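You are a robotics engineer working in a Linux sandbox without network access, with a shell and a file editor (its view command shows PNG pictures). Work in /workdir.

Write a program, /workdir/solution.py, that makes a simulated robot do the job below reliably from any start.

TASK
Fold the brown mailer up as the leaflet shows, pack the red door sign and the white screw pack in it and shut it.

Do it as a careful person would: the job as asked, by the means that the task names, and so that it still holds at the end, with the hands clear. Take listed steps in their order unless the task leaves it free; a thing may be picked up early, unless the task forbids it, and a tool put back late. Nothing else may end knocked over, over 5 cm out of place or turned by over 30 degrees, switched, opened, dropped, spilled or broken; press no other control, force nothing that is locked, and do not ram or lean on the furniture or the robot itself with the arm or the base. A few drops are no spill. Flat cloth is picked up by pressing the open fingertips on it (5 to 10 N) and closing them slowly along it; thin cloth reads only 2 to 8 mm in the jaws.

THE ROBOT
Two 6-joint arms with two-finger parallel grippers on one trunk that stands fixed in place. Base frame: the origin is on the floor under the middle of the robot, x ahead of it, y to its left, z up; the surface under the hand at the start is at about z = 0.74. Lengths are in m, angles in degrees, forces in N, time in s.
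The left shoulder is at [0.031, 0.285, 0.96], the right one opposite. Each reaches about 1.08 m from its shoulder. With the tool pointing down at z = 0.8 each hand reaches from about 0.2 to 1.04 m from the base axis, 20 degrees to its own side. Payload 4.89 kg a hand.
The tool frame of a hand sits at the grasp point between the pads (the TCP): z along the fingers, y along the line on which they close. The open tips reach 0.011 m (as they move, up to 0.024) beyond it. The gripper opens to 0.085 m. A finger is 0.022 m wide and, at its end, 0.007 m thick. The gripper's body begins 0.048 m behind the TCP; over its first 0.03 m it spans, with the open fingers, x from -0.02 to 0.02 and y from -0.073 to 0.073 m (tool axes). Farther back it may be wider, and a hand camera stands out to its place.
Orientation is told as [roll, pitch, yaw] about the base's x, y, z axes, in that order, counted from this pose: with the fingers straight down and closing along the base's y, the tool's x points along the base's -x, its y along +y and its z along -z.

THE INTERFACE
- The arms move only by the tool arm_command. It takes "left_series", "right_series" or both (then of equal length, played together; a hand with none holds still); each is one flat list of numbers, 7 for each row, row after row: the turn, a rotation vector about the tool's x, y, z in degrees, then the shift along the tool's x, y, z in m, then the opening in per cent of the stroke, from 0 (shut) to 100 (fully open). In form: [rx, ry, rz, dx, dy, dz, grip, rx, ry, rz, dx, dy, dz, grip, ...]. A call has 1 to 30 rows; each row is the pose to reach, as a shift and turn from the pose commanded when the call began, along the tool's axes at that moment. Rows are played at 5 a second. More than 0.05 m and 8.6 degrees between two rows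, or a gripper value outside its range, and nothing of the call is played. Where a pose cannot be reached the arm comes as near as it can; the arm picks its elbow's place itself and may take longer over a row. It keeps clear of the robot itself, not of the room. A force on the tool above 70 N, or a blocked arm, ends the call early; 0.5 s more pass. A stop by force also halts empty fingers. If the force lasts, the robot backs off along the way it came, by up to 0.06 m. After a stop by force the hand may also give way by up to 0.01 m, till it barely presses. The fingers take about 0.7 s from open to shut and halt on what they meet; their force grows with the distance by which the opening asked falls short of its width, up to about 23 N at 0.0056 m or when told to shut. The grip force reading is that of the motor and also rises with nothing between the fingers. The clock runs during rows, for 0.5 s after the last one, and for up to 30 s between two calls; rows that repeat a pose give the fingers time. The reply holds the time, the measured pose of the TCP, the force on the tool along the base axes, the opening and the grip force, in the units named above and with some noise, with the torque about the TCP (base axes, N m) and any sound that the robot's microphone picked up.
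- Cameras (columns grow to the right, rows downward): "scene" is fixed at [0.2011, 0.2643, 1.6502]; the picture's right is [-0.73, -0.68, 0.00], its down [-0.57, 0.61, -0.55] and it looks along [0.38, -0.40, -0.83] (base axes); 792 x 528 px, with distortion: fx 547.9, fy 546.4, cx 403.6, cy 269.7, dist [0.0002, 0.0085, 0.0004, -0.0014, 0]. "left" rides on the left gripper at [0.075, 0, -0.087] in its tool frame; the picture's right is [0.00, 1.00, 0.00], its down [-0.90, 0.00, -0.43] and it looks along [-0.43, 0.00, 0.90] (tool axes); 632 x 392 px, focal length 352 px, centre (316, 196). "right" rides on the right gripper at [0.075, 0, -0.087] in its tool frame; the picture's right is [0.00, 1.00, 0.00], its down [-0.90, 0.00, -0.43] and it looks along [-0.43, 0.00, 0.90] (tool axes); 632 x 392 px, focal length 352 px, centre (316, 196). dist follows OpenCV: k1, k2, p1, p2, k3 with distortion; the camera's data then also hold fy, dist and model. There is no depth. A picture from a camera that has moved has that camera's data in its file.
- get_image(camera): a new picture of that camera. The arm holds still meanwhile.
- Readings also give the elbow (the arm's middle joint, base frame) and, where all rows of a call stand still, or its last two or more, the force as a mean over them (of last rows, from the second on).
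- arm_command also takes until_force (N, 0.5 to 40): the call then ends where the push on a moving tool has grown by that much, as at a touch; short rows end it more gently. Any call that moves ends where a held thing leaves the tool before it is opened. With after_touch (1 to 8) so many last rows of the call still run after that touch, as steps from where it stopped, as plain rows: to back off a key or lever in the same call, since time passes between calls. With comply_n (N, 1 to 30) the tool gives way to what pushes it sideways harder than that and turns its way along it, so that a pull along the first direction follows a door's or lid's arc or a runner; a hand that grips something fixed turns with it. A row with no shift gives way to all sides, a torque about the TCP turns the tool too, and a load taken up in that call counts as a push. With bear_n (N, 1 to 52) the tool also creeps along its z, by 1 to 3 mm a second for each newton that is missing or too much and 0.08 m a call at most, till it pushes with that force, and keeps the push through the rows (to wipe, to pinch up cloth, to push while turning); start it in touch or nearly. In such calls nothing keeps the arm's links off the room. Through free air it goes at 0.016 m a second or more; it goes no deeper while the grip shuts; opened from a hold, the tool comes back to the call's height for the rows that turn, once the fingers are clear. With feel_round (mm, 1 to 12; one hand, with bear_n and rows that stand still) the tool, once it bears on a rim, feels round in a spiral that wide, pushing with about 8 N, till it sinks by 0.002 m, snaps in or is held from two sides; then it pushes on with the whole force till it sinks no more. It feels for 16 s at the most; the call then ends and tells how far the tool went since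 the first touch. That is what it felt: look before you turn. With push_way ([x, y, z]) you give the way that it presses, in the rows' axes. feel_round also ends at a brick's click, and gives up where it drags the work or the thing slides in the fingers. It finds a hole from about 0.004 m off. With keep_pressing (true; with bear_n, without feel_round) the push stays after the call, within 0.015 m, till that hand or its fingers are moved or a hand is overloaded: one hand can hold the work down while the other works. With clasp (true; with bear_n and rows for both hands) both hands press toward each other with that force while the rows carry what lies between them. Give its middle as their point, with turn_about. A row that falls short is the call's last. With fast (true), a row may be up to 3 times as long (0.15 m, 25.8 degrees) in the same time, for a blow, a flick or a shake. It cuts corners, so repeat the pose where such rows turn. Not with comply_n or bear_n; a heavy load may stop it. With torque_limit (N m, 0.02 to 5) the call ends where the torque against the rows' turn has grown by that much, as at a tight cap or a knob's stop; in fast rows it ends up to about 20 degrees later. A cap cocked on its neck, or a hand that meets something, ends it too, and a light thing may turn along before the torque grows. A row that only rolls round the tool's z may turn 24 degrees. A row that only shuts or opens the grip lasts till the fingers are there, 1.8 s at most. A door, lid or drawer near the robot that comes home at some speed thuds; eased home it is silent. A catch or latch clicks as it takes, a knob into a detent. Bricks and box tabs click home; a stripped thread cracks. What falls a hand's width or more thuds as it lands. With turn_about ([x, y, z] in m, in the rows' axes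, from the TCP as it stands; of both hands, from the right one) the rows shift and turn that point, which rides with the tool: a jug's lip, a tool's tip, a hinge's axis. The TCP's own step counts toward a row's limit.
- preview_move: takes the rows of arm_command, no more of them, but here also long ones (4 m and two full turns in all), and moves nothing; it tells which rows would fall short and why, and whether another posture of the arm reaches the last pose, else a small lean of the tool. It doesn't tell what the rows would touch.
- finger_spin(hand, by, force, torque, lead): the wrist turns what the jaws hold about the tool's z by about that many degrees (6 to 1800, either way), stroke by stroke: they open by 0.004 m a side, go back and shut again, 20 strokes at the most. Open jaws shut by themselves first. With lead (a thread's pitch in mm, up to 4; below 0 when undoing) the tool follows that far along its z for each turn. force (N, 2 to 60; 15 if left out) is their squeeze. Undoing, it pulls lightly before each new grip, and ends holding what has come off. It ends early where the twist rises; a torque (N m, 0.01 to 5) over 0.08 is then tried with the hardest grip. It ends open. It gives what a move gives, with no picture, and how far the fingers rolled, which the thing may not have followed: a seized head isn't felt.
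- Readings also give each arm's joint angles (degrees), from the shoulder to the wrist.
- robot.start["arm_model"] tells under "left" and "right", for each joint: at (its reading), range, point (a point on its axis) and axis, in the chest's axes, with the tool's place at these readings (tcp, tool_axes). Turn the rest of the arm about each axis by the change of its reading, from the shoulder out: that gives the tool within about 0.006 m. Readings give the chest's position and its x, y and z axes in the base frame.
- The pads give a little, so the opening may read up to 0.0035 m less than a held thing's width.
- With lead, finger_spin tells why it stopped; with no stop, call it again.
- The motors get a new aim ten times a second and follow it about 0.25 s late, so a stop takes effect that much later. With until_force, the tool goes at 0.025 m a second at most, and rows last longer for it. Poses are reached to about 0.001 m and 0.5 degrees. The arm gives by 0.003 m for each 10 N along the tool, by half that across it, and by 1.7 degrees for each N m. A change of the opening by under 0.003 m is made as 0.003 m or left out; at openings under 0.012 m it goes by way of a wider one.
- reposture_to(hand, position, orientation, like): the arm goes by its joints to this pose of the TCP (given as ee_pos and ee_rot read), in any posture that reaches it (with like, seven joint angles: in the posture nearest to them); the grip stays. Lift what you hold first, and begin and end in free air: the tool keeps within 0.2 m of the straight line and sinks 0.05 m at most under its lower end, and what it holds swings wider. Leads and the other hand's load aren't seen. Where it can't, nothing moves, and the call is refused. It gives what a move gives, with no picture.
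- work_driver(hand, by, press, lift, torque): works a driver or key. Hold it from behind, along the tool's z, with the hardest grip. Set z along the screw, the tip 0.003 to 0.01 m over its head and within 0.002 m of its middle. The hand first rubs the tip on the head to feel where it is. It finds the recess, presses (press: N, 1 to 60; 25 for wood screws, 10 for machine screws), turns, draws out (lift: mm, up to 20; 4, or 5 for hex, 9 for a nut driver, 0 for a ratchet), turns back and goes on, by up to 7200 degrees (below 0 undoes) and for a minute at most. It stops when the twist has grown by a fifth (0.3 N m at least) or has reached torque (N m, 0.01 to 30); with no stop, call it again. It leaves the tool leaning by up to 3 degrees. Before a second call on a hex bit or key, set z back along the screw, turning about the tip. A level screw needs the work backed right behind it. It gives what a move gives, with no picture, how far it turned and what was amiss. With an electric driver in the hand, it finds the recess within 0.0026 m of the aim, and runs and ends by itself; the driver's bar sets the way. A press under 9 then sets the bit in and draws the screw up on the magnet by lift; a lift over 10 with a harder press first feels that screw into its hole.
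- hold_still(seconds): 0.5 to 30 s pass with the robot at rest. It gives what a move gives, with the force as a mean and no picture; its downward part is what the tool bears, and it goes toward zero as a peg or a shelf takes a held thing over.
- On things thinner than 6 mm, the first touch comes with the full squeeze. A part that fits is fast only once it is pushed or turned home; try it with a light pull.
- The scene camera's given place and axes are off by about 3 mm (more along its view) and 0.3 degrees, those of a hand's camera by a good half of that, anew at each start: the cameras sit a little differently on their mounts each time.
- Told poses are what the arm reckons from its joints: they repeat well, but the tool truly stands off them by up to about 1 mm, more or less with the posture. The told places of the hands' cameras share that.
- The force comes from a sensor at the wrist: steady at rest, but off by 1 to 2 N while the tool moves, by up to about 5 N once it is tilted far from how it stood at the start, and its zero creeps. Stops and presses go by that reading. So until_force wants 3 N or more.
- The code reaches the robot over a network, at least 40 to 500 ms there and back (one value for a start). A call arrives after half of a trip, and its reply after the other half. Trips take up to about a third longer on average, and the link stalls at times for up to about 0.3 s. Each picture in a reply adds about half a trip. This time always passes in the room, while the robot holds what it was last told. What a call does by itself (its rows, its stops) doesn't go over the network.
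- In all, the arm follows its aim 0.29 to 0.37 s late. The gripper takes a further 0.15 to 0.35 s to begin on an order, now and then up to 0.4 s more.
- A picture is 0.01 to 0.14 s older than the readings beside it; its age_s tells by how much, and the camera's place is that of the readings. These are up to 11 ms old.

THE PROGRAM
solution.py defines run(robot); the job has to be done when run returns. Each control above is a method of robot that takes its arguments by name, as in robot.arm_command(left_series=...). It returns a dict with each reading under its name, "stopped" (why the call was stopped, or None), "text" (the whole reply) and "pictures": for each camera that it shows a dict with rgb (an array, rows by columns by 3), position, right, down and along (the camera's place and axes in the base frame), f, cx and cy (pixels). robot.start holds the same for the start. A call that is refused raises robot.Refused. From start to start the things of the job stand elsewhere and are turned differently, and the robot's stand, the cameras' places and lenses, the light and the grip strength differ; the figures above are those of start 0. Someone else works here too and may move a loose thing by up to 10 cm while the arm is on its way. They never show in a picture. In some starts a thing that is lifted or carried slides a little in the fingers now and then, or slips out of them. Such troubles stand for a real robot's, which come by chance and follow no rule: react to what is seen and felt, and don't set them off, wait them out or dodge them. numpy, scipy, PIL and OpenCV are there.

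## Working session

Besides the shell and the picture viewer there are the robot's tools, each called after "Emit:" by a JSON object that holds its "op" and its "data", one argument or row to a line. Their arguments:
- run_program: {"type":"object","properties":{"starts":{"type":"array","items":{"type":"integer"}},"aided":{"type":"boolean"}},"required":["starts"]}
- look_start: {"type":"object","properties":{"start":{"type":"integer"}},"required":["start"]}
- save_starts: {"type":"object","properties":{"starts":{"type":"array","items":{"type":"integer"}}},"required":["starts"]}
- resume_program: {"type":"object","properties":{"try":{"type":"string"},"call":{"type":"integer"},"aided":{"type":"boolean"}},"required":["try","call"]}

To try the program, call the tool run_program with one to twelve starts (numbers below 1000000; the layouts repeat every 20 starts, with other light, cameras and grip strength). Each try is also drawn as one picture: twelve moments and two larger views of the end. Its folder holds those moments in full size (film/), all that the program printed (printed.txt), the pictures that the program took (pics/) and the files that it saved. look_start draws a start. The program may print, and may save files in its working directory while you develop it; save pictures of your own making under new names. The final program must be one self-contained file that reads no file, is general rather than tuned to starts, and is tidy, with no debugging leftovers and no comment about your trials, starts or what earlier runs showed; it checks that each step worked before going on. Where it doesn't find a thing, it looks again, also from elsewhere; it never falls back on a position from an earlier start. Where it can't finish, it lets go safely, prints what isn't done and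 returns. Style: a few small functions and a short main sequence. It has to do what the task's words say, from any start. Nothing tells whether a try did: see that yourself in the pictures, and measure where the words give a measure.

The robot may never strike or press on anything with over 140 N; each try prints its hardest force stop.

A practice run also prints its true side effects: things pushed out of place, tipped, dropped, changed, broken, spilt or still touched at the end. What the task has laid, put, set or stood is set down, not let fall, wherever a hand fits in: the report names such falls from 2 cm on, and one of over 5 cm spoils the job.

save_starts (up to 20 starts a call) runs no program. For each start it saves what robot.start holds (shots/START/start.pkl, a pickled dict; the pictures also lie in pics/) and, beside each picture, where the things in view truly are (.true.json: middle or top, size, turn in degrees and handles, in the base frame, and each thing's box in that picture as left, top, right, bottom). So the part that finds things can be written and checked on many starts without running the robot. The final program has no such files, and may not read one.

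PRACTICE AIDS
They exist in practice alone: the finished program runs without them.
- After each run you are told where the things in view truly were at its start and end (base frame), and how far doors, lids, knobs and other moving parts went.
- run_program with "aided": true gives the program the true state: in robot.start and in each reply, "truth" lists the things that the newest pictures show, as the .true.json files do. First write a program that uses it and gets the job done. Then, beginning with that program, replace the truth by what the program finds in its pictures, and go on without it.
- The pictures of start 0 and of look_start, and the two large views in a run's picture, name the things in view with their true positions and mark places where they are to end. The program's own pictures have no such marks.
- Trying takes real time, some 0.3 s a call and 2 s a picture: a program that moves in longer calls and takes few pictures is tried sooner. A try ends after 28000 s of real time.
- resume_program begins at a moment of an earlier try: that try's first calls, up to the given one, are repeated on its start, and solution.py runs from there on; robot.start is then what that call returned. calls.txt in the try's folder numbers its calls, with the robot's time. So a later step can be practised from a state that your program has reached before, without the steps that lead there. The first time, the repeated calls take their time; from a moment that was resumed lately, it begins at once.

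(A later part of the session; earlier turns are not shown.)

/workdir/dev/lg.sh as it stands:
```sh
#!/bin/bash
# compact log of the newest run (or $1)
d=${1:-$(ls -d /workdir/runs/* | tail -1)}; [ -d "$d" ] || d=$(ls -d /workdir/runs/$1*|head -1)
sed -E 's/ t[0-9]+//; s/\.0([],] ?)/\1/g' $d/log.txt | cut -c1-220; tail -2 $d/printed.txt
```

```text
truly, parts that move: brown mailer left lid wing turns from 90 (shut) to 0 (open) degrees: 0 at the start, 0 to 160 on the way, 94.2 at the end; brown mailer left back ear turns from 90 (shut) to 0 (open) degrees: 0 at the start, -12 to 145.7 on the way, 89.5 at the end; brown mailer left inner wall turns from 90 (shut) to 0 (open) degrees: 0 at the start, 0 to 136.7 on the way, 95.8 at the end; brown mailer right back ear turns from 90 (shut) to 0 (open) degrees: 0 at the start, -12 to 146.7 on the way, 89.5 at the end; brown mailer right lid wing turns from 90 (shut) to 0 (open) degrees: 0 at the start, 0 to 162.1 on the way, 95.3 at the end; brown mailer left wall top turns from 90 (shut) to 0 (open) degrees: 0 at the start, -1.2 to 85.1 on the way, 83.4 at the end; brown mailer right inner wall turns from 90 (shut) to 0 (open) degrees: 0 at the start, 0 to 123.6 on the way, 96 at the end; brown mailer right wall top turns from 90 (shut) to 0 (open) degrees: 0 at the start, -1.2 to 83.7 on the way, 83.2 at the end

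start 23: the program ran to its end; ended at 684 s after 272 calls; force stops 0; side effects: none; picture: runs/046_start23/film.png
truly, at the start (base frame, m): brown mailer middle [0.486, -0.085, 0.741], turned -88.0 degrees; red door sign middle [0.502, 0.289, 0.748], turned 66.0 degrees; brown mailer inside top [0.49, -0.085, 0.743], turned -88.0 degrees; white screw pack middle [0.503, -0.363, 0.748], turned -127.0 degrees; brown mailer right inner wall middle [0.491, -0.278, 0.741], turned to 0.0 degrees (shut 90.0, open 0.0); brown mailer right wall top middle [0.49, -0.245, 0.741], turned to 0.0 degrees (shut 90.0, open 0.0); brown mailer right outer wall middle [0.49, -0.213, 0.741], turned to -0.0 degrees (shut 90.0, open 0.0); brown mailer right back ear middle [0.577, -0.203, 0.741], turned to 0.0 degrees (shut 90.0, open 0.0); brown mailer right front ear middle [0.402, -0.208, 0.741], turned to -0.0 degrees (shut 90.0, open 0.0); brown mailer left inner wall middle [0.481, 0.108, 0.741], turned to 0.0 degrees (shut 90.0, open 0.0); brown mailer left back ear middle [0.57, 0.039, 0.741], turned to 0.0 degrees (shut 90.0, open 0.0); brown mailer left wall top middle [0.482, 0.076, 0.741], turned to 0.0 degrees (shut 90.0, open 0.0); brown mailer left lid wing middle [0.66, 0.029, 0.741], turned to 0.0 degrees (shut 90.0, open 0.0); brown mailer right lid wing middle [0.666, -0.188, 0.741], turned to 0.0 degrees (shut 90.0, open 0.0); brown mailer left outer wall middle [0.483, 0.043, 0.741], turned to -0.0 degrees (shut 90.0, open 0.0); brown mailer back wall middle [0.575, -0.082, 0.741], turned to -0.0 degrees (shut 90.0, open 0.0)
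truly, at the end (base frame, m): brown mailer right wall top middle [0.54, -0.147, 0.801], turned to 82.8 degrees (shut 90.0, open 0.0); brown mailer left wall top middle [0.536, 0.043, 0.801], turned to 82.2 degrees (shut 90.0, open 0.0); brown mailer right lid wing middle [0.54, -0.137, 0.776], turned to 94.7 degrees (shut 90.0, open 0.0); brown mailer left lid wing middle [0.536, 0.034, 0.776], turned to 93.3 degrees (shut 90.0, open 0.0); brown mailer right outer wall middle [0.54, -0.151, 0.771], turned to 89.6 degrees (shut 90.0, open 0.0); brown mailer left outer wall middle [0.536, 0.046, 0.771], turned to 89.6 degrees (shut 90.0, open 0.0); brown mailer right inner wall middle [0.54, -0.144, 0.772], turned to 96.5 degrees (shut 90.0, open 0.0); brown mailer left inner wall middle [0.536, 0.039, 0.772], turned to 97.0 degrees (shut 90.0, open 0.0); brown mailer lid middle [0.538, -0.052, 0.798], turned to 91.3 degrees (shut 90.0, open 0.0); brown mailer back wall middle [0.596, -0.051, 0.771], turned to 91.0 degrees (shut 90.0, open 0.0); brown mailer front wall middle [0.479, -0.053, 0.771], turned to 89.4 degrees (shut 90.0, open 0.0); brown mailer tuck flap middle [0.482, -0.053, 0.77], turned to 88.3 degrees (shut 90.0, open 0.0)
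truly, parts that move: brown mailer right inner wall turns from 90 (shut) to 0 (open) degrees: 0 at the start, 0 to 125.9 on the way, 96.5 at the end; brown mailer right wall top turns from 90 (shut) to 0 (open) degrees: 0 at the start, -1.2 to 83.5 on the way, 82.8 at the end; brown mailer right outer wall turns from 90 (shut) to 0 (open) degrees: -0 at the start, -0.1 to 90.6 on the way, 89.6 at the end; brown mailer right back ear turns from 90 (shut) to 0 (open) degrees: 0 at the start, -12.5 to 147.1 on the way, 89.5 at the end; brown mailer right front ear turns from 90 (shut) to 0 (open) degrees: -0 at the start, -25.2 to 150.9 on the way, 89.5 at the end; brown mailer left inner wall turns from 90 (shut) to 0 (open) degrees: 0 at the start, 0 to 134.6 on the way, 97 at the end; brown mailer left back ear turns from 90 (shut) to 0 (open) degrees: 0 at the start, -12.5 to 145.5 on the way, 89.5 at the end; brown mailer left wall top turns from 90 (shut) to 0 (open) degrees: 0 at the start, -1.2 to 84.1 on the way, 82.2 at the end

start 26: the program ran to its end; ended at 625 s after 267 calls; force stops 0; side effects: none; picture: runs/046_start26/film.png
truly, at the start (base frame, m): brown mailer middle [0.456, -0.108, 0.741], turned -104.0 degrees; red door sign middle [0.478, 0.334, 0.748], turned -125.0 degrees; brown mailer inside top [0.46, -0.109, 0.743], turned -104.0 degrees; white screw pack middle [0.494, -0.406, 0.748], turned -86.0 degrees; brown mailer left inner wall middle [0.502, 0.08, 0.741], turned to 0.0 degrees (shut 90.0, open 0.0); brown mailer right back ear middle [0.512, -0.246, 0.741], turned to 0.0 degrees (shut 90.0, open 0.0); brown mailer left wall top middle [0.495, 0.048, 0.741], turned to 0.0 degrees (shut 90.0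, open 0.0); brown mailer right inner wall middle [0.41, -0.295, 0.741], turned to 0.0 degrees (shut 90.0, open 0.0); brown mailer right wall top middle [0.417, -0.264, 0.741], turned to 0.0 degrees (shut 90.0, open 0.0); brown mailer right outer wall middle [0.425, -0.232, 0.741], turned to -0.0 degrees (shut 90.0, open 0.0); brown mailer right lid wing middle [0.601, -0.256, 0.741], turned to 0.0 degrees (shut 90.0, open 0.0); brown mailer left outer wall middle [0.487, 0.016, 0.741], turned to -0.0 degrees (shut 90.0, open 0.0); brown mailer left back ear middle [0.57, -0.011, 0.741], turned to 0.0 degrees (shut 90.0, open 0.0); brown mailer left front ear middle [0.401, 0.031, 0.741], turned to -0.0 degrees (shut 90.0, open 0.0); brown mailer right front ear middle [0.342, -0.204, 0.741], turned to -0.0 degrees (shut 90.0, open 0.0); brown mailer back wall middle [0.542, -0.129, 0.741], turned to -0.0 degrees (shut 90.0, open 0.0)
truly, at the end (base frame, m): brown mailer right wall top middle [0.539, -0.15, 0.801], turned to 88.7 degrees (shut 90.0, open 0.0); brown mailer left wall top middle [0.538, 0.04, 0.801], turned to 90.5 degrees (shut 90.0, open 0.0); brown mailer right lid wing middle [0.539, -0.14, 0.776], turned to 94.6 degrees (shut 90.0, open 0.0); brown mailer left lid wing middle [0.538, 0.03, 0.777], turned to 96.5 degrees (shut 90.0, open 0.0); brown mailer right outer wall middle [0.539, -0.153, 0.771], turned to 89.5 degrees (shut 90.0, open 0.0); brown mailer left outer wall middle [0.538, 0.044, 0.771], turned to 89.5 degrees (shut 90.0, open 0.0); brown mailer right inner wall middle [0.539, -0.146, 0.772], turned to 90.6 degrees (shut 90.0, open 0.0); brown mailer left inner wall middle [0.538, 0.037, 0.771], turned to 88.9 degrees (shut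 90.0, open 0.0); brown mailer lid middle [0.539, -0.055, 0.798], turned to 91.2 degrees (shut 90.0, open 0.0); brown mailer back wall middle [0.597, -0.054, 0.771], turned to 91.1 degrees (shut 90.0, open 0.0); brown mailer front wall middle [0.479, -0.055, 0.771], turned to 89.3 degrees (shut 90.0, open 0.0); brown mailer tuck flap middle [0.482, -0.055, 0.77], turned to 88.4 degrees (shut 90.0, open 0.0)
truly, parts that move: brown mailer left inner wall turns from 90 (shut) to 0 (open) degrees: 0 at the start, 0 to 133.3 on the way, 88.9 at the end; brown mailer right back ear turns from 90 (shut) to 0 (open) degrees: 0 at the start, -13 to 144.6 on the way, 89.5 at the end; brown mailer left wall top turns from 90 (shut) to 0 (open) degrees: 0 at the start, -1.3 to 91.7 on the way, 90.5 at the end; brown mailer right inner wall turns from 90 (shut) to 0 (open) degrees: 0 at the start, 0 to 124.7 on the way, 90.6 at the end; brown mailer right wall top turns from 90 (shut) to 0 (open) degrees: 0 at the start, -1.2 to 89.6 on the way, 88.7 at the end; brown mailer right outer wall turns from 90 (shut) to 0 (open) degrees: -0 at the start, -0.1 to 90.5 on the way, 89.5 at the end; brown mailer right lid wing turns from 90 (shut) to 0 (open) degrees: 0 at the start, 0 to 160.7 on the way, 94.6 at the end; brown mailer left outer wall turns from 90 (shut) to 0 (open) degrees: -0 at the start, -0.1 to 90.5 on the way, 89.5 at the end

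start 27: the program ran to its end; ended at 651 s after 289 calls; force stops 0; side effects: none; picture: runs/046_start27/film.png
truly, at the start (base frame, m): brown mailer middle [0.392, -0.008, 0.741], turned -128.0 degrees; red door sign middle [0.467, 0.317, 0.748], turned -78.0 degrees; brown mailer inside top [0.395, -0.011, 0.743], turned -128.0 degrees; brown mailer left inner wall middle [0.512, 0.143, 0.741], turned to 0.0 degrees (shut 90.0, open 0.0); brown mailer left wall top middle [0.492, 0.118, 0.741], turned to 0.0 degrees (shut 90.0, open 0.0); brown mailer tuck flap middle [0.595, -0.168, 0.741], turned to -0.0 degrees (shut 90.0, open 0.0); brown mailer left outer wall middle [0.471, 0.092, 0.741], turned to -0.0 degrees (shut 90.0, open 0.0); brown mailer right lid wing middle [0.464, -0.203, 0.741], turned to 0.0 degrees (shut 90.0, open 0.0); brown mailer left front ear middle [0.399, 0.141, 0.741], turned to -0.0 degrees (shut 90.0, open 0.0); brown mailer lid middle [0.53, -0.117, 0.741], turned to -0.0 degrees (shut 90.0, open 0.0); brown mailer left back ear middle [0.536, 0.033, 0.741], turned to 0.0 degrees (shut 90.0, open 0.0); brown mailer right back ear middle [0.386, -0.157, 0.741], turned to 0.0 degrees (shut 90.0, open 0.0); brown mailer back wall middle [0.462, -0.063, 0.741], turned to -0.0 degrees (shut 90.0, open 0.0); brown mailer left lid wing middle [0.598, -0.032, 0.741], turned to 0.0 degrees (shut 90.0, open 0.0); brown mailer front wall middle [0.323, 0.046, 0.741], turned to 0.0 degrees (shut 90.0, open 0.0); orange t-shirt middle [0.597, -0.59, 0.775], its own corners (two of the hem, then the upper outer ends) [[0.516, -0.585, 0.742], [0.592, -0.567, 0.741], [0.613, -0.688, 0.741], [0.536, -0.517, 0.743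]], the middle of its top edge [0.689, -0.643, 0.742], 17% lying open
truly, at the end (base frame, m): brown mailer left wall top middle [0.5, 0.083, 0.801], turned to 83.6 degrees (shut 90.0, open 0.0); brown mailer right wall top middle [0.504, -0.107, 0.801], turned to 83.6 degrees (shut 90.0, open 0.0); brown mailer left lid wing middle [0.5, 0.073, 0.777], turned to 95.4 degrees (shut 90.0, open 0.0); brown mailer left outer wall middle [0.5, 0.087, 0.771], turned to 89.6 degrees (shut 90.0, open 0.0); brown mailer right lid wing middle [0.504, -0.097, 0.777], turned to 95.6 degrees (shut 90.0, open 0.0); brown mailer right outer wall middle [0.504, -0.11, 0.771], turned to 89.6 degrees (shut 90.0, open 0.0); brown mailer left inner wall middle [0.5, 0.08, 0.772], turned to 95.6 degrees (shut 90.0, open 0.0); brown mailer right inner wall middle [0.504, -0.103, 0.772], turned to 95.7 degrees (shut 90.0, open 0.0); brown mailer lid middle [0.502, -0.012, 0.798], turned to 91.1 degrees (shut 90.0, open 0.0); brown mailer back wall middle [0.56, -0.011, 0.771], turned to 91.2 degrees (shut 90.0, open 0.0); brown mailer front wall middle [0.443, -0.013, 0.771], turned to 89.2 degrees (shut 90.0, open 0.0); brown mailer tuck flap middle [0.446, -0.013, 0.77], turned to 88.5 degrees (shut 90.0, open 0.0); mailer leaflet middle [0.836, 0.05, 0.873], turned -98.0 degrees
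truly, parts that move: brown mailer left inner wall turns from 90 (shut) to 0 (open) degrees: 0 at the start, 0 to 135.1 on the way, 95.6 at the end; brown mailer left wall top turns from 90 (shut) to 0 (open) degrees: 0 at the start, -1.3 to 85.5 on the way, 83.6 at the end; brown mailer tuck flap turns from 90 (shut) to 0 (open) degrees: -0 at the start, -0 to 109.1 on the way, 88.5 at the end; brown mailer left outer wall turns from 90 (shut) to 0 (open) degrees: -0 at the start, -0.1 to 90.5 on the way, 89.6 at the end; brown mailer right lid wing turns from 90 (shut) to 0 (open) degrees: 0 at the start, 0 to 162.3 on the way, 95.6 at the end; brown mailer left front ear turns from 90 (shut) to 0 (open) degrees: -0 at the start, -27.9 to 147.9 on the way, 89.5 at the end; brown mailer lid turns from 90 (shut) to 0 (open) degrees: -0 at the start, -47.6 to 91.1 on the way, 91.1 at the end; brown mailer left back ear turns from 90 (shut) to 0 (open) degrees: 0 at the start, -12.3 to 146.8 on the way, 89.5 at the end

start 29: the program ran to its end; ended at 613 s after 275 calls; force stops 0; side effects: none; picture: runs/046_start29/film.png
truly, at the start (base frame, m): brown mailer middle [0.493, -0.097, 0.741], turned -66.0 degrees; red door sign middle [0.506, 0.252, 0.748], turned -46.0 degrees; brown mailer inside top [0.496, -0.096, 0.743], turned -66.0 degrees; white screw pack middle [0.542, -0.384, 0.748], turned -107.0 degrees; brown mailer left back ear middle [0.523, 0.049, 0.741], turned to 0.0 degrees (shut 90.0, open 0.0); brown mailer left lid wing middle [0.609, 0.074, 0.741], turned to 0.0 degrees (shut 90.0, open 0.0); brown mailer left inner wall middle [0.414, 0.079, 0.741], turned to 0.0 degrees (shut 90.0, open 0.0); brown mailer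 left wall top middle [0.427, 0.05, 0.741], turned to 0.0 degrees (shut 90.0, open 0.0); brown mailer left outer wall middle [0.44, 0.02, 0.741], turned to -0.0 degrees (shut 90.0, open 0.0); brown mailer right inner wall middle [0.572, -0.274, 0.741], turned to 0.0 degrees (shut 90.0, open 0.0); brown mailer lid middle [0.653, -0.025, 0.741], turned to -0.0 degrees (shut 90.0, open 0.0); orange t-shirt middle [0.647, -0.69, 0.775], its own corners (two of the hem, then the upper outer ends) [[0.567, -0.685, 0.742], [0.642, -0.667, 0.741], [0.664, -0.788, 0.741], [0.587, -0.617, 0.743]], the middle of its top edge [0.739, -0.742, 0.742], 17% lying open; brown mailer back wall middle [0.573, -0.061, 0.741], turned to -0.0 degrees (shut 90.0, open 0.0); brown mailer right wall top middle [0.558, -0.244, 0.741], turned to 0.0 degrees (shut 90.0, open 0.0); brown mailer tuck flap middle [0.729, 0.009, 0.741], turned to -0.0 degrees (shut 90.0, open 0.0); brown mailer left front ear middle [0.363, -0.022, 0.741], turned to -0.0 degrees (shut 90.0, open 0.0)
truly, at the end (base frame, m): brown mailer right wall top middle [0.533, -0.174, 0.801], turned to 82.4 degrees (shut 90.0, open 0.0); brown mailer left wall top middle [0.53, 0.016, 0.801], turned to 80.6 degrees (shut 90.0, open 0.0); brown mailer right lid wing middle [0.533, -0.164, 0.776], turned to 94.7 degrees (shut 90.0, open 0.0); brown mailer left lid wing middle [0.531, 0.007, 0.776], turned to 93.7 degrees (shut 90.0, open 0.0); brown mailer right outer wall middle [0.533, -0.177, 0.771], turned to 89.6 degrees (shut 90.0, open 0.0); brown mailer left outer wall middle [0.53, 0.02, 0.771], turned to 89.6 degrees (shut 90.0, open 0.0); brown mailer right inner wall middle [0.533, -0.17, 0.772], turned to 96.8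 degrees (shut 90.0, open 0.0); brown mailer left inner wall middle [0.53, 0.013, 0.773], turned to 98.6 degrees (shut 90.0, open 0.0); brown mailer lid middle [0.532, -0.079, 0.798], turned to 91.3 degrees (shut 90.0, open 0.0); brown mailer back wall middle [0.59, -0.078, 0.771], turned to 91.0 degrees (shut 90.0, open 0.0); brown mailer front wall middle [0.472, -0.08, 0.771], turned to 89.4 degrees (shut 90.0, open 0.0); brown mailer tuck flap middle [0.475, -0.08, 0.77], turned to 88.2 degrees (shut 90.0, open 0.0); mailer leaflet middle [0.895, -0.115, 0.873], turned -78.0 degrees
truly, parts that move: brown mailer left back ear turns from 90 (shut) to 0 (open) degrees: 0 at the start, -12.3 to 145.7 on the way, 89.5 at the end; brown mailer left lid wing turns from 90 (shut) to 0 (open) degrees: 0 at the start, 0 to 159.2 on the way, 93.7 at the end; brown mailer left inner wall turns from 90 (shut) to 0 (open) degrees: 0 at the start, 0 to 135.9 on the way, 98.6 at the end; brown mailer left wall top turns from 90 (shut) to 0 (open) degrees: 0 at the start, -1.2 to 82.2 on the way, 80.6 at the end; brown mailer left outer wall turns from 90 (shut) to 0 (open) degrees: -0 at the start, -0.1 to 90.5 on the way, 89.6 at the end; brown mailer right inner wall turns from 90 (shut) to 0 (open) degrees: 0 at the start, 0 to 125.4 on the way, 96.8 at the end; brown mailer lid turns from 90 (shut) to 0 (open) degrees: -0 at the start, -48.1 to 91.3 on the way, 91.3 at the end; brown mailer back wall turns from 90 (shut) to 0 (open) degrees: -0 at the start, -0 to 141.9 on the way, 91 at the end

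start 30: the program ran to its end; ended at 674 s after 278 calls; force stops 0; side effects: none; picture: runs/046_start30/film.png
truly, at the start (base frame, m): brown mailer middle [0.466, -0.031, 0.741], turned -62.0 degrees; red door sign middle [0.6, 0.328, 0.748], turned 112.0 degrees; brown mailer inside top [0.47, -0.029, 0.743], turned -62.0 degrees; white screw pack middle [0.581, -0.335, 0.748], turned -86.0 degrees; brown mailer left lid wing middle [0.571, 0.148, 0.741], turned to 0.0 degrees (shut 90.0, open 0.0); brown mailer left back ear middle [0.486, 0.117, 0.741], turned to 0.0 degrees (shut 90.0, open 0.0); brown mailer lid middle [0.621, 0.052, 0.741], turned to -0.0 degrees (shut 90.0, open 0.0); brown mailer back wall middle [0.544, 0.011, 0.741], turned to -0.0 degrees (shut 90.0, open 0.0); brown mailer left outer wall middle [0.406, 0.082, 0.741], turned to -0.0 degrees (shut 90.0, open 0.0); brown mailer right inner wall middle [0.558, -0.201, 0.741], turned to 0.0 degrees (shut 90.0, open 0.0); brown mailer left wall top middle [0.39, 0.111, 0.741], turned to 0.0 degrees (shut 90.0, open 0.0); brown mailer tuck flap middle [0.694, 0.091, 0.741], turned to -0.0 degrees (shut 90.0, open 0.0); brown mailer left inner wall middle [0.375, 0.139, 0.741], turned to 0.0 degrees (shut 90.0, open 0.0); brown mailer right wall top middle [0.542, -0.173, 0.741], turned to 0.0 degrees (shut 90.0, open 0.0); brown mailer right outer wall middle [0.527, -0.144, 0.741], turned to -0.0 degrees (shut 90.0, open 0.0); brown mailer right front ear middle [0.447, -0.179, 0.741], turned to -0.0 degrees (shut 90.0, open 0.0)
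truly, at the end (base frame, m): brown mailer left wall top middle [0.532, 0.077, 0.801], turned to 80.5 degrees (shut 90.0, open 0.0); brown mailer right wall top middle [0.536, -0.113, 0.8], turned to 91.0 degrees (shut 90.0, open 0.0); brown mailer right lid wing middle [0.536, -0.103, 0.777], turned to 96.0 degrees (shut 90.0, open 0.0); brown mailer left lid wing middle [0.532, 0.067, 0.777], turned to 95.8 degrees (shut 90.0, open 0.0); brown mailer right outer wall middle [0.536, -0.116, 0.771], turned to 89.5 degrees (shut 90.0, open 0.0); brown mailer left outer wall middle [0.531, 0.081, 0.771], turned to 89.6 degrees (shut 90.0, open 0.0); brown mailer left inner wall middle [0.532, 0.073, 0.773], turned to 98.7 degrees (shut 90.0, open 0.0); brown mailer right inner wall middle [0.536, -0.109, 0.771], turned to 88.3 degrees (shut 90.0, open 0.0); brown mailer lid middle [0.534, -0.018, 0.798], turned to 91.2 degrees (shut 90.0, open 0.0); brown mailer back wall middle [0.592, -0.017, 0.771], turned to 91.1 degrees (shut 90.0, open 0.0); brown mailer front wall middle [0.474, -0.019, 0.771], turned to 89.3 degrees (shut 90.0, open 0.0); brown mailer tuck flap middle [0.477, -0.019, 0.77], turned to 88.4 degrees (shut 90.0, open 0.0)
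truly, parts that move: brown mailer left lid wing turns from 90 (shut) to 0 (open) degrees: 0 at the start, 0 to 162.3 on the way, 95.8 at the end; brown mailer left back ear turns from 90 (shut) to 0 (open) degrees: 0 at the start, -12.9 to 149.6 on the way, 89.5 at the end; brown mailer lid turns from 90 (shut) to 0 (open) degrees: -0 at the start, -47.1 to 91.2 on the way, 91.2 at the end; brown mailer back wall turns from 90 (shut) to 0 (open) degrees: -0 at the start, -0 to 142.1 on the way, 91.1 at the end; brown mailer left outer wall turns from 90 (shut) to 0 (open) degrees: -0 at the start, -0.1 to 90.5 on the way, 89.6 at the end; brown mailer right inner wall turns from 90 (shut) to 0 (open) degrees: 0 at the start, 0 to 125.5 on the way, 88.3 at the end; brown mailer left wall top turns from 90 (shut) to 0 (open) degrees: 0 at the start, -1.3 to 81.2 on the way, 80.5 at the end; brown mailer tuck flap turns from 90 (shut) to 0 (open) degrees: -0 at the start, -0 to 108.5 on the way, 88.4 at the end

start 32: the program ran to its end; ended at 635 s after 249 calls; force stops 1, the hardest at 70 N; side effects: none; picture: runs/046_start32/film.png
truly, at the start (base frame, m): brown mailer middle [0.46, -0.028, 0.741], turned -112.0 degrees; red door sign middle [0.495, 0.401, 0.748], turned 50.0 degrees; brown mailer inside top [0.464, -0.03, 0.743], turned -112.0 degrees; white screw pack middle [0.53, -0.288, 0.748], turned -61.0 degrees; brown mailer left inner wall middle [0.533, 0.151, 0.741], turned to 0.0 degrees (shut 90.0, open 0.0); brown mailer left wall top middle [0.521, 0.121, 0.741], turned to 0.0 degrees (shut 90.0, open 0.0); brown mailer right lid wing middle [0.582, -0.196, 0.741], turned to 0.0 degrees (shut 90.0, open 0.0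); brown mailer left outer wall middle [0.508, 0.09, 0.741], turned to -0.0 degrees (shut 90.0, open 0.0); brown mailer right back ear middle [0.495, -0.173, 0.741], turned to 0.0 degrees (shut 90.0, open 0.0); brown mailer left back ear middle [0.587, 0.051, 0.741], turned to 0.0 degrees (shut 90.0, open 0.0); brown mailer lid middle [0.622, -0.095, 0.741], turned to -0.0 degrees (shut 90.0, open 0.0); brown mailer left front ear middle [0.425, 0.117, 0.741], turned to -0.0 degrees (shut 90.0, open 0.0); brown mailer tuck flap middle [0.699, -0.126, 0.741], turned to -0.0 degrees (shut 90.0, open 0.0); brown mailer left lid wing middle [0.665, 0.005, 0.741], turned to 0.0 degrees (shut 90.0, open 0.0); brown mailer back wall middle [0.542, -0.062, 0.741], turned to -0.0 degrees (shut 90.0, open 0.0); brown mailer right wall top middle [0.399, -0.177, 0.741], turned to 0.0 degrees (shut 90.0, open 0.0)
truly, at the end (base frame, m): brown mailer middle [0.525, 0.041, 0.741], turned -88.0 degrees; red door sign middle [0.495, 0.401, 0.748], turned 50.0 degrees; brown mailer inside top [0.529, 0.041, 0.743], turned -88.0 degrees; white screw pack middle [0.53, -0.288, 0.748], turned -61.0 degrees; brown mailer left lid wing middle [0.573, 0.152, 0.859], turned to 0.1 degrees (shut 90.0, open 0.0); brown mailer right lid wing middle [0.582, -0.065, 0.859], turned to 0.1 degrees (shut 90.0, open 0.0); brown mailer tuck flap middle [0.559, 0.043, 0.937], turned to 22.9 degrees (shut 90.0, open 0.0); brown mailer left inner wall middle [0.52, 0.164, 0.815], turned to 75.9 degrees (shut 90.0, open 0.0); brown mailer right wall top middle [0.529, -0.054, 0.801], turned to 89.4 degrees (shut 90.0, open 0.0); brown mailer lid middle [0.578, 0.043, 0.858], turned to 7.0 degrees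 (shut 90.0, open 0.0); brown mailer left wall top middle [0.519, 0.179, 0.79], turned to 0.7 degrees (shut 90.0, open 0.0); brown mailer right outer wall middle [0.529, -0.057, 0.771], turned to 89.5 degrees (shut 90.0, open 0.0); brown mailer right inner wall middle [0.529, -0.05, 0.772], turned to 89.9 degrees (shut 90.0, open 0.0); brown mailer right back ear middle [0.562, -0.053, 0.77], turned to 89.5 degrees (shut 90.0, open 0.0); brown mailer left back ear middle [0.554, 0.139, 0.77], turned to 87.2 degrees (shut 90.0, open 0.0); brown mailer left outer wall middle [0.52, 0.158, 0.764], turned to 50.4 degrees (shut 90.0, open 0.0)
truly, parts that move: brown mailer left inner wall turns from 90 (shut) to 0 (open) degrees: 0 at the start, 0 to 134.8 on the way, 75.9 at the end; brown mailer left wall top turns from 90 (shut) to 0 (open) degrees: 0 at the start, -8.8 to 24.5 on the way, 0.7 at the end; brown mailer right lid wing turns from 90 (shut) to 0 (open) degrees: 0 at the start, 0 to 0.2 on the way, 0.1 at the end; brown mailer left outer wall turns from 90 (shut) to 0 (open) degrees: -0 at the start, -0.1 to 90.4 on the way, 50.4 at the end; brown mailer right back ear turns from 90 (shut) to 0 (open) degrees: 0 at the start, -12.5 to 149.9 on the way, 89.5 at the end; brown mailer left back ear turns from 90 (shut) to 0 (open) degrees: 0 at the start, -12.5 to 148 on the way, 87.2 at the end; brown mailer lid turns from 90 (shut) to 0 (open) degrees: -0 at the start, -0 to 23 on the way, 7 at the end; brown mailer left front ear turns from 90 (shut) to 0 (open) degrees: -0 at the start, -27.9 to 147.3 on the way, 86.6 at the end
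lock the left wall: a move was stopped: stopped in row 6 (right hand): the force on the tool passed its limit at 70 N (the readings are from after the stop); the commanded pose is now the measured one
lock the left wall: the tabs did not click into their slots
lock the left wall: the tabs did not click into their slots
Not done: could not lock the left wall.

start 36: the program ran to its end; ended at 496 s after 224 calls; force stops 1, the hardest at 70 N; side effects: none; picture: runs/046_start36/film.png
truly, at the start (base frame, m): brown mailer middle [0.481, -0.008, 0.741], turned -102.0 degrees; red door sign middle [0.483, 0.35, 0.748], turned -62.0 degrees; brown mailer inside top [0.485, -0.009, 0.743], turned -102.0 degrees; white screw pack middle [0.547, -0.22, 0.748], turned -97.0 degrees; brown mailer left inner wall middle [0.522, 0.18, 0.741], turned to 0.0 degrees (shut 90.0, open 0.0); brown mailer left wall top middle [0.515, 0.149, 0.741], turned to 0.0 degrees (shut 90.0, open 0.0); brown mailer left outer wall middle [0.508, 0.117, 0.741], turned to -0.0 degrees (shut 90.0, open 0.0); brown mailer right lid wing middle [0.632, -0.152, 0.741], turned to 0.0 degrees (shut 90.0, open 0.0); brown mailer left front ear middle [0.421, 0.128, 0.741], turned to -0.0 degrees (shut 90.0, open 0.0); brown mailer left back ear middle [0.592, 0.092, 0.741], turned to 0.0 degrees (shut 90.0, open 0.0); brown mailer right back ear middle [0.541, -0.145, 0.741], turned to 0.0 degrees (shut 90.0, open 0.0); orange t-shirt middle [0.647, -0.54, 0.775], its own corners (two of the hem, then the upper outer ends) [[0.566, -0.535, 0.742], [0.642, -0.517, 0.741], [0.663, -0.638, 0.741], [0.586, -0.467, 0.743]], the middle of its top edge [0.739, -0.593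, 0.742], 17% lying open; brown mailer left lid wing middle [0.677, 0.061, 0.741], turned to 0.0 degrees (shut 90.0, open 0.0); brown mailer tuck flap middle [0.735, -0.062, 0.741], turned to -0.0 degrees (shut 90.0, open 0.0); brown mailer lid middle [0.653, -0.045, 0.741], turned to -0.0 degrees (shut 90.0, open 0.0); brown mailer right inner wall middle [0.441, -0.197, 0.741], turned to 0.0 degrees (shut 90.0, open 0.0)
truly, at the end (base frame, m): brown mailer middle [0.529, 0.024, 0.741], turned -93.0 degrees; red door sign middle [0.483, 0.35, 0.748], turned -62.0 degrees; brown mailer inside top [0.533, 0.024, 0.743], turned -93.0 degrees; white screw pack middle [0.545, -0.321, 0.748], turned 0.0 degrees; brown mailer left lid wing middle [0.6, 0.129, 0.859], turned to 0.1 degrees (shut 90.0, open 0.0); brown mailer tuck flap middle [0.582, 0.021, 0.938], turned to 24.1 degrees (shut 90.0, open 0.0); brown mailer right lid wing middle [0.588, -0.088, 0.859], turned to 0.1 degrees (shut 90.0, open 0.0); brown mailer right inner wall middle [0.523, -0.102, 0.813], turned to 99.2 degrees (shut 90.0, open 0.0); brown mailer lid middle [0.594, 0.021, 0.858], turned to 8.0 degrees (shut 90.0, open 0.0); brown mailer right wall top middle [0.522, -0.116, 0.788], turned to -23.0 degrees (shut 90.0, open 0.0); brown mailer left back ear middle [0.571, 0.118, 0.773], turned to 86.4 degrees (shut 90.0, open 0.0); brown mailer right back ear middle [0.561, -0.075, 0.773], turned to 84.5 degrees (shut 90.0, open 0.0); brown mailer left front ear middle [0.499, 0.121, 0.772], turned to 88.6 degrees (shut 90.0, open 0.0); brown mailer right outer wall middle [0.523, -0.094, 0.764], turned to 49.1 degrees (shut 90.0, open 0.0); brown mailer right front ear middle [0.489, -0.07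, 0.772], turned to 87.5 degrees (shut 90.0, open 0.0); brown mailer left inner wall middle [0.539, 0.217, 0.742], turned to 0.8 degrees (shut 90.0, open 0.0)
truly, parts that move: brown mailer left inner wall turns from 90 (shut) to 0 (open) degrees: 0 at the start, 0 to 1.4 on the way, 0.8 at the end; brown mailer left wall top turns from 90 (shut) to 0 (open) degrees: 0 at the start, -1.2 to 0 on the way, -1 at the end; brown mailer left outer wall turns from 90 (shut) to 0 (open) degrees: -0 at the start, -0 to 0.6 on the way, 0.6 at the end; brown mailer right lid wing turns from 90 (shut) to 0 (open) degrees: 0 at the start, 0 to 0.2 on the way, 0.1 at the end; brown mailer left front ear turns from 90 (shut) to 0 (open) degrees: -0 at the start, -24.3 to 151.7 on the way, 88.6 at the end; brown mailer left back ear turns from 90 (shut) to 0 (open) degrees: 0 at the start, -12 to 147.5 on the way, 86.4 at the end; brown mailer right back ear turns from 90 (shut) to 0 (open) degrees: 0 at the start, -12 to 144.7 on the way, 84.5 at the end; brown mailer left lid wing turns from 90 (shut) to 0 (open) degrees: 0 at the start, 0 to 0.1 on the way, 0.1 at the end
lock the right wall: a move was stopped: stopped in row 14 (left hand): the force on the tool passed its limit at 70 N (the readings are from after the stop); the commanded pose is now the measured one
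lock the right wall: the tabs did not click into their slots
lock the right wall: the tabs did not click into their slots
Not done: could not lock the right wall.
```

```bash
cd /workdir/dev; for s in 32 36; do echo "#### $s"; ./lg.sh 046_start$s | sed -n '/== lock the/,$p' | grep -v -E "^kink|^edge" | cut -c1-200 | head -60 | tail -n +$([ $s = 32 ] && echo 8 || echo 1) | head -42; done
```

```text
#### 32
press L[-20.6,11.5,6.5] F[-3.1,-1.1,29] g0.0 R[96.3,28.7,11.3] F[6.7,-10.9,41.1] g9.6 | d[1.1,-0.9] -0.1 back=84 ri=100 rt=81
11:look | d[1.2,-2] -0.2 ri=90 ro=90 rt=90
   box [527.3  43.3] -90.8 back=88 front=89 lid=8 ri=92 ro=90 rt=88 tuck=22
== lock the left wall
hold L[-184,15.5,306] F[-0.6,-0.8,-0.5] g0.0 R[20.6,9.6,6.3] F[2.8,-5.4,29.7] g0.0 | d[1.2,-2.1] -0.1 back=88 front=88
released L[-174.8,-0.4,103.7] F[-0.4,-0.6,-0.5] g56.0 R[20.7,10.1,6.3] F[2.6,-3.6,29.6] g0.0 | d[1.3,-1.5] -0.1 li=33
   ! ['stopped in row 14 (left hand): the held thing left the tool; the commanded pose is now the measured one']
   ! ['stopped in row 6 (right hand): the force on the tool passed its limit at 70 N (the readings are from after the stop); the commanded pose is now the me']
FAILED a move was stopped: stopped in row 6 (right hand): the force on the tool passed its limit at 70 N (the readings are from after the stop); the commanded pose is now the measured one
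12:look | d[0.8,-2.1] -0.2 li=76 lo=51 lt=10
   box [528.1  45.5] -89.8 back=88 front=89 li=89 lo=48 lt=51 lid=8 tuck=22
== lock the left wall
hold L[-183.1,20.3,304.6] F[-0.7,-1,-0.1] g0.0 R[19.9,10.8,6.4] F[3.6,-6,32.3] g0.0 | d[0.7,-2.1] -0.2 
roll L[-94.3,31.7,41.3] F[-7.2,7.7,13] g60.8 R[20.1,10.5,6.4] F[3.4,-5.7,31] g0.0 | d[1.1,-3.1] 0.4 li=108 lo=66
shut L[-95.7,30,31.9] F[-4.8,13.4,19.3] g61.2 R[20.1,10.5,6.4] F[3.9,-5.9,31.3] g0.0 | d[1.1,-3.1] 0.4 lbe=90 lfe=90 li=118
press L[-97.5,27.4,25] F[2.7,6.5,44.4] g65.6 R[19.9,10.5,6.4] F[2.6,-4.9,30.5] g0.0 | d[0.9,-2.9] 0.6 lbe=87 lfe=87 li=122 lo=64 lt=-4
press L[-98.2,27.1,24.7] F[-15.9,2.1,63] g66.4 R[20.1,10.6,6.4] F[3.3,-4.3,30.2] g0.0 | d[1.1,-2.9] 0.6 li=124 lt=-7
press L[-98.1,27,25] F[-11.2,10,18.1] g66.8 R[20.2,10.5,6.4] F[3.9,-5.2,30.9] g0.0 | d[1.3,-3.1] 0.9 
press L[-99.1,26.1,24.7] F[-1.7,-1.5,45.5] g67.2 R[19.9,10.5,6.4] F[1.7,-3.1,28.6] g0.0 | d[1.1,-3.1] 1.1 li=122 lo=63 lt=-4
press L[-98.8,26,24] F[-17.1,-0.9,58.1] g68.0 R[20.1,10.5,6.4] F[3.5,-4.1,30.6] g0.0 | d[1.1,-3.1] 1.1 back=89 lbe=89 lfe=89 li=126 lo=64 lt=-9
press L[-97.6,26.3,24.6] F[-10.9,9.3,13.7] g68.0 R[20.2,10.5,6.4] F[4.2,-6,32] g0.0 | d[1.5,-3.1] 0.9 front=89 lbe=87 lfe=87 li=124 lo=65 lt=-8
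press L[-99.4,25.9,24.2] F[-1.9,-1.8,39.8] g68.0 R[20.2,10.6,6.4] F[1.8,-2.4,27.9] g0.0 | d[1.1,-3.1] 1.1 li=121 lo=63 lt=-4
press L[-98.8,25.6,23.6] F[-17.2,-0.7,57.5] g68.4 R[20.3,10.6,6.4] F[4.4,-4.1,31.1] g0.0 | d[1.5,-3.1] 0.9 lbe=89 lfe=89 li=125 lo=64 lt=-8
press L[-98.1,25.8,24.3] F[-11.3,7.3,13.3] g68.8 R[20.4,10.6,6.4] F[4.5,-5.5,31.5] g0.0 | d[1.5,-3.1] 0.9 lbe=87 lfe=87 li=123 lt=-7
press L[-99.4,25.3,23.8] F[-4.8,1.5,34.2] g68.8 R[20.4,10.7,6.4] F[4.1,-4.7,31.2] g0.0 | d[1.5,-3.1] 0.9 li=121 lo=62 lt=-3
press L[-99.1,25.1,23.5] F[-17,-6,63.3] g69.2 R[20.6,10.6,6.4] F[3.8,-2.2,28.5] g0.0 | d[1.7,-3.1] 1.1 lbe=88 lfe=88 li=124 lt=-7
press L[-97.9,25.5,24.4] F[-11.4,6.8,13.1] g69.6 R[20.7,10.7,6.4] F[5.2,-5.2,31.3] g0.0 | d[1.9,-2.9] 1.3 lbe=87 lfe=87 li=122 lo=64 lt=-6
FAILED the tabs did not click into their slots
13:look | d[0.7,-2.3] -0.0 li=76 lo=51 lt=2
   box [527.6  43.5] -88.5 back=88 front=90 li=89 lo=47 lt=44 lid=8 tuck=21
== lock the left wall
hold L[-186.6,22.7,304.7] F[-1,-0.6,0.3] g0.0 R[20.5,10.5,6.4] F[3.7,-5.6,31.9] g0.0 | d[0.8,-1.9] -0.0 lfe=87
roll L[-96.6,31.6,42.3] F[-9.5,11.2,17.8] g63.2 R[20.5,10.7,6.4] F[2.8,-5.4,31.1] g0.0 | d[0.6,-1.9] -0.0 lfe=88 li=98 lo=66 lt=-4
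shut L[-100,30.7,32.1] F[-12,17.1,20.9] g65.2 R[20.5,10.6,6.4] F[4,-5.7,31.8] g0.0 | d[0.8,-2.3] 0.0 li=113 lo=63
press L[-104.9,28.8,24.7] F[-17.8,6.3,42.8] g66.8 R[20.6,10.5,6.4] F[3.8,-5.1,30.9] g0.0 | d[0.8,-2.5] 0.0 lbe=92 lfe=91 li=122 lo=58
press L[-101.3,28.2,23.8] F[-23.1,2.3,60.2] g68.4 R[21,10.5,6.4] F[4.8,-4.2,30.7] g0.0 | d[1.2,-2.5] 0.0 lbe=96 lfe=111 lo=61
press L[-99.2,27.9,24.6] F[-12.4,13.4,16.1] g68.4 R[21.1,10.5,6.4] F[5.6,-6.4,31.9] g0.0 | d[1.4,-2.7] 0.3 back=89 lbe=87 lfe=87 lo=63 lt=-6
press L[-101.1,26.7,24.1] F[-5.2,4,37.6] g68.4 R[20.8,10.2,6.4] F[4.3,-6.9,31.9] g0.0 | d[1,-2.9] 0.7 lo=62 lt=-4
press L[-100.4,26.3,23.4] F[-19.8,1.4,58.6] g69.2 R[21,10.3,6.4] F[5.6,-6.7,32.5] g0.0 | d[1.4,-2.9] 0.6 lbe=90 lfe=90 li=125 lo=62 lt=-8
press L[-99.1,26.7,24.4] F[-12.1,9.2,14.2] g69.2 R[21.1,10.3,6.4] F[5.6,-6.6,32.1] g0.0 | d[1.4,-2.7] 0.8 lbe=87 lfe=87 li=123 lo=64 lt=-7
press L[-100.2,26.1,23.9] F[-4.3,2.8,34.7] g69.2 R[21,10.2,6.4] F[4.8,-6.3,31.9] g0.0 | d[1.4,-2.7] 0.8 li=121 lo=62 lt=-4
press L[-99.6,25.9,23.3] F[-17.9,-0.1,59.8] g69.2 R[21.3,10.3,6.2] F[5.4,-5.3,31.1] g0.0 | d[1.4,-2.7] 0.8 lbe=89 lfe=89 li=124 lt=-7
#### 36
== lock the right wall
hold L[-20.5,9.9,6.6] F[-3.1,-6.3,29.9] g0.0 R[183.8,23.5,306] F[-1,0.2,-1.3] g0.0 | d[-1.8,0.4] 0.1 
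released L[-20.7,10.7,6.5] F[-3.6,-5.3,29.8] g0.0 R[174.1,-0.2,102.6] F[-0.2,0.2,-1.6] g56.4 | d[-2,1.1] 0.1 ri=31
   ! ['stopped in row 14 (left hand): the force on the tool passed its limit at 70 N (the readings are from after the stop); the commanded pose is now the me']
FAILED a move was stopped: stopped in row 14 (left hand): the force on the tool passed its limit at 70 N (the readings are from after the stop); the commanded pose is now the measured one
12:look | d[-1.3,0.7] -0.1 ri=67 ro=49 rt=10
   box [528.5  16.8] -91.9 back=79 front=81 lid=10 ri=6 ro=85 rt=17 tuck=23
== lock the right wall
hold L[-20.5,10.2,6.5] F[-3.1,-6.6,32.4] g0.0 R[187.2,26.4,304] F[-1.1,0.2,-1] g0.0 | d[-1.2,0.5] 0.1 back=79
roll L[-20.5,9.9,6.5] F[-3.2,-7.3,31.4] g0.0 R[95.1,32.1,41.2] F[8.5,13.4,13.2] g60.4 | d[-1.4,0.5] -0.4 ri=99 ro=65
shut L[-20.6,10,6.5] F[-4.1,-6.9,31.7] g0.0 R[100,31.7,34.1] F[16.8,20.1,26.8] g60.4 | d[-1.6,0.5] -0.4 ri=110 ro=61
press L[-20.7,9.9,6.5] F[-3.5,-6.6,30.9] g0.0 R[98.2,29.2,26.9] F[3,9.4,45.4] g65.7 | d[-1.6,0.3] -0.4 back=80 rbe=93 ri=113 ro=63
press L[-20.7,9.9,6.5] F[-4.1,-5.5,30.3] g0.0 R[96.3,29.2,25.6] F[11.8,5.5,62.8] g66.7 | d[-1.6,0.1] -0.6 back=81 rbe=98 rfe=92 ri=118 ro=65 rt=-4
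press L[-20.7,9.8,6.5] F[-4.4,-8.2,32.5] g0.0 R[96.5,29,25.5] F[6.2,17.2,15.4] g66.7 | d[-1.8,-0.1] -0.6 back=82 front=82
press L[-20.1,9.8,6.4] F[-2.3,-6.5,29.9] g0.0 R[98.7,27.3,25] F[5.3,3.9,40.3] g67.3 | d[-1.2,-0.5] -1.0 back=82 front=83 rbe=94 rfe=88 ro=63 rt=-2
press L[-20.3,9.8,6.4] F[-3.3,-6,29.9] g0.0 R[97.8,27.7,24.2] F[17,1.1,60.2] g67.7 | d[-1.2,-0.5] -1.0 back=83 front=84 rbe=96 rfe=90 ri=121 ro=64 rt=-6
press L[-20.4,9.8,6.4] F[-3.7,-8.5,32.3] g0.0 R[97.6,27.6,24.3] F[11.2,14.3,15.5] g67.7 | d[-1.2,-0.5] -1.0 
press L[-20.3,9.9,6.4] F[-2.9,-7.5,31.6] g0.0 R[99.4,27.4,24.1] F[4.2,5.7,34.5] g67.7 | d[-1.2,-0.5] -1.0 back=84 front=85 rbe=93 rfe=86 ri=119 ro=62 rt=-2
press L[-20.5,9.9,6.4] F[-3.9,-6,30.4] g0.0 R[98.8,27.5,23.8] F[19,2.6,58] g67.7 | d[-1.4,-0.5] -1.0 back=85 front=85 rbe=94 rfe=87 ri=122 ro=63 rt=-5
press L[-20.6,9.9,6.4] F[-4.4,-7.8,31.8] g0.0 R[97.7,27.3,24.2] F[10.5,12.7,11.9] g68.0 | d[-1.8,-0.5] -1.1 back=84 rbe=87 ro=64
press L[-20.4,9.9,6.4] F[-3.6,-7.6,31.4] g0.0 R[98.9,27.1,24] F[4.4,5.6,37.1] g68.0 | d[-1.6,-0.5] -1.1 rbe=85 ri=119 ro=63 rt=-3
press L[-20.7,10,6.5] F[-4.4,-6.1,30.6] g0.0 R[98.4,27.1,23.3] F[17.7,0.8,56.9] g68.0 | d[-1.8,-0.5] -1.1 back=86 ri=122 rt=-6
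press L[-20.7,10.1,6.4] F[-4.9,-7.5,32] g0.0 R[98,27,23.7] F[11,10.6,11.2] g68.0 | d[-2.2,-0.5] -1.0 ro=64
FAILED the tabs did not click into their slots
13:look | d[-0.9,-0.3] 0.3 ri=70 ro=49 rt=2
   box [528.8  18.2] -93.3 back=83 front=85 lid=9 ri=5 ro=83 rt=16 tuck=23
== lock the right wall
hold L[-20.8,10.7,6.4] F[-2.8,-6.7,32.3] g0.0 R[185.3,26.7,304.9] F[-0.5,-0.4,-0.9] g0.0 | d[-1.1,0.1] -0.1 back=83
roll L[-20.8,10.9,6.4] F[-3.1,-6.6,32.7] g0.0 R[96.5,31.7,43.7] F[10,20.1,16.2] g69.6 | d[-1,0.2] -0.2 back=82 ri=89 ro=64 rt=-2
shut L[-20.8,10.7,6.4] F[-3.8,-7,32.6] g0.0 R[101.1,30.7,36.6] F[18.8,24,27.8] g70.3 | d[-1.4,0.1] -0.2 ri=105 ro=59 rt=-6
press L[-21.9,10.7,6.4] F[-7.2,-6.5,32.2] g0.0 R[110,30.2,23.3] F[34.8,13.4,35.4] g70.9 | d[-2.6,0.1] -0.2 rbe=84 ri=134 ro=46 rt=-17
press L[-22.5,10.7,6.5] F[-9.3,-5.9,31.5] g0.0 R[103,29.7,23] F[31.2,5.9,52.5] g72.3 | d[-3,0] -0.2 rbe=92 ri=164 ro=54 rt=-54
press L[-22.6,10.6,6.5] F[-8.8,-7.6,33.1] g0.0 R[99.1,29.2,28] F[14.3,18,17.8] g71.9 | d[-3.2,0] -0.2 back=83 rbe=84 ri=161 ro=61 rt=-58
press L[-22.6,10.6,6.5] F[-9.1,-6.8,32.4] g0.0 R[104.4,28.5,24.9] F[17.1,9.2,36.8] g71.3 | d[-3.2,-0.2] -0.4 rbe=83 ri=164 ro=56 rt=-55
press L[-22.8,10.7,6.5] F[-9.7,-5.7,31.7] g0.0 R[100.7,27.9,23.5] F[24.6,2.5,53.9] g73.6 | d[-3.6,0] -0.2 back=84 rbe=88 ro=58
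press L[-22.9,10.6,6.5] F[-9.5,-7.4,32.7] g0.0 R[98.3,27.9,27.1] F[12.2,14.2,16.5] g71.6 | d[-3.6,-0.2] -0.4 back=83 rbe=84 ri=161 ro=63
press L[-22.9,10.6,6.5] F[-9.4,-6.5,32.1] g0.0 R[102.2,27.4,25.5] F[12.4,5.9,38.8] g71.3 | d[-3.8,-0.4] -0.5 back=84 rbe=84 ri=156 ro=58 rt=-46
press L[-22.9,10.6,6.5] F[-9.6,-6,31.3] g0.0 R[97.4,26.8,23.4] F[13,2.9,51.6] g75.9 | d[-3.8,-0.2] -0.5 back=85 rbe=92 rfe=90 ri=164 ro=63 rt=-54
press L[-22.9,10.7,6.5] F[-9.6,-7.1,33] g0.0 R[96.8,26.8,25.3] F[8.3,13.3,10.1] g74.9 | d[-3.8,-0.2] -0.5 rbe=87 rfe=88 ri=151 ro=64 rt=-41
press L[-22.7,10.5,6.5] F[-8.7,-6.7,32.1] g0.0 R[100.3,26.2,24.4] F[4.9,3.5,33.9] g73.9 | d[-3.8,-0.6] -0.5 rbe=85 ri=144 ro=60 rt=-30
press L[-22.7,10.7,6.5] F[-8.9,-5.9,31.4] g0.0 R[96.8,25.6,23.7] F[12.1,2,50.1] g75.6 | d[-3.8,-0.4] -0.5 back=86 rbe=90 rfe=93 ri=159 ro=64 rt=-48
press L[-22.6,10.7,6.5] F[-8.6,-7.4,33.3] g0.0 R[97.3,26.1,24.8] F[7.1,10.8,8.3] g75.2 | d[-3.8,-0.4] -0.5 rbe=88 rfe=90 ri=149 rt=-37
```

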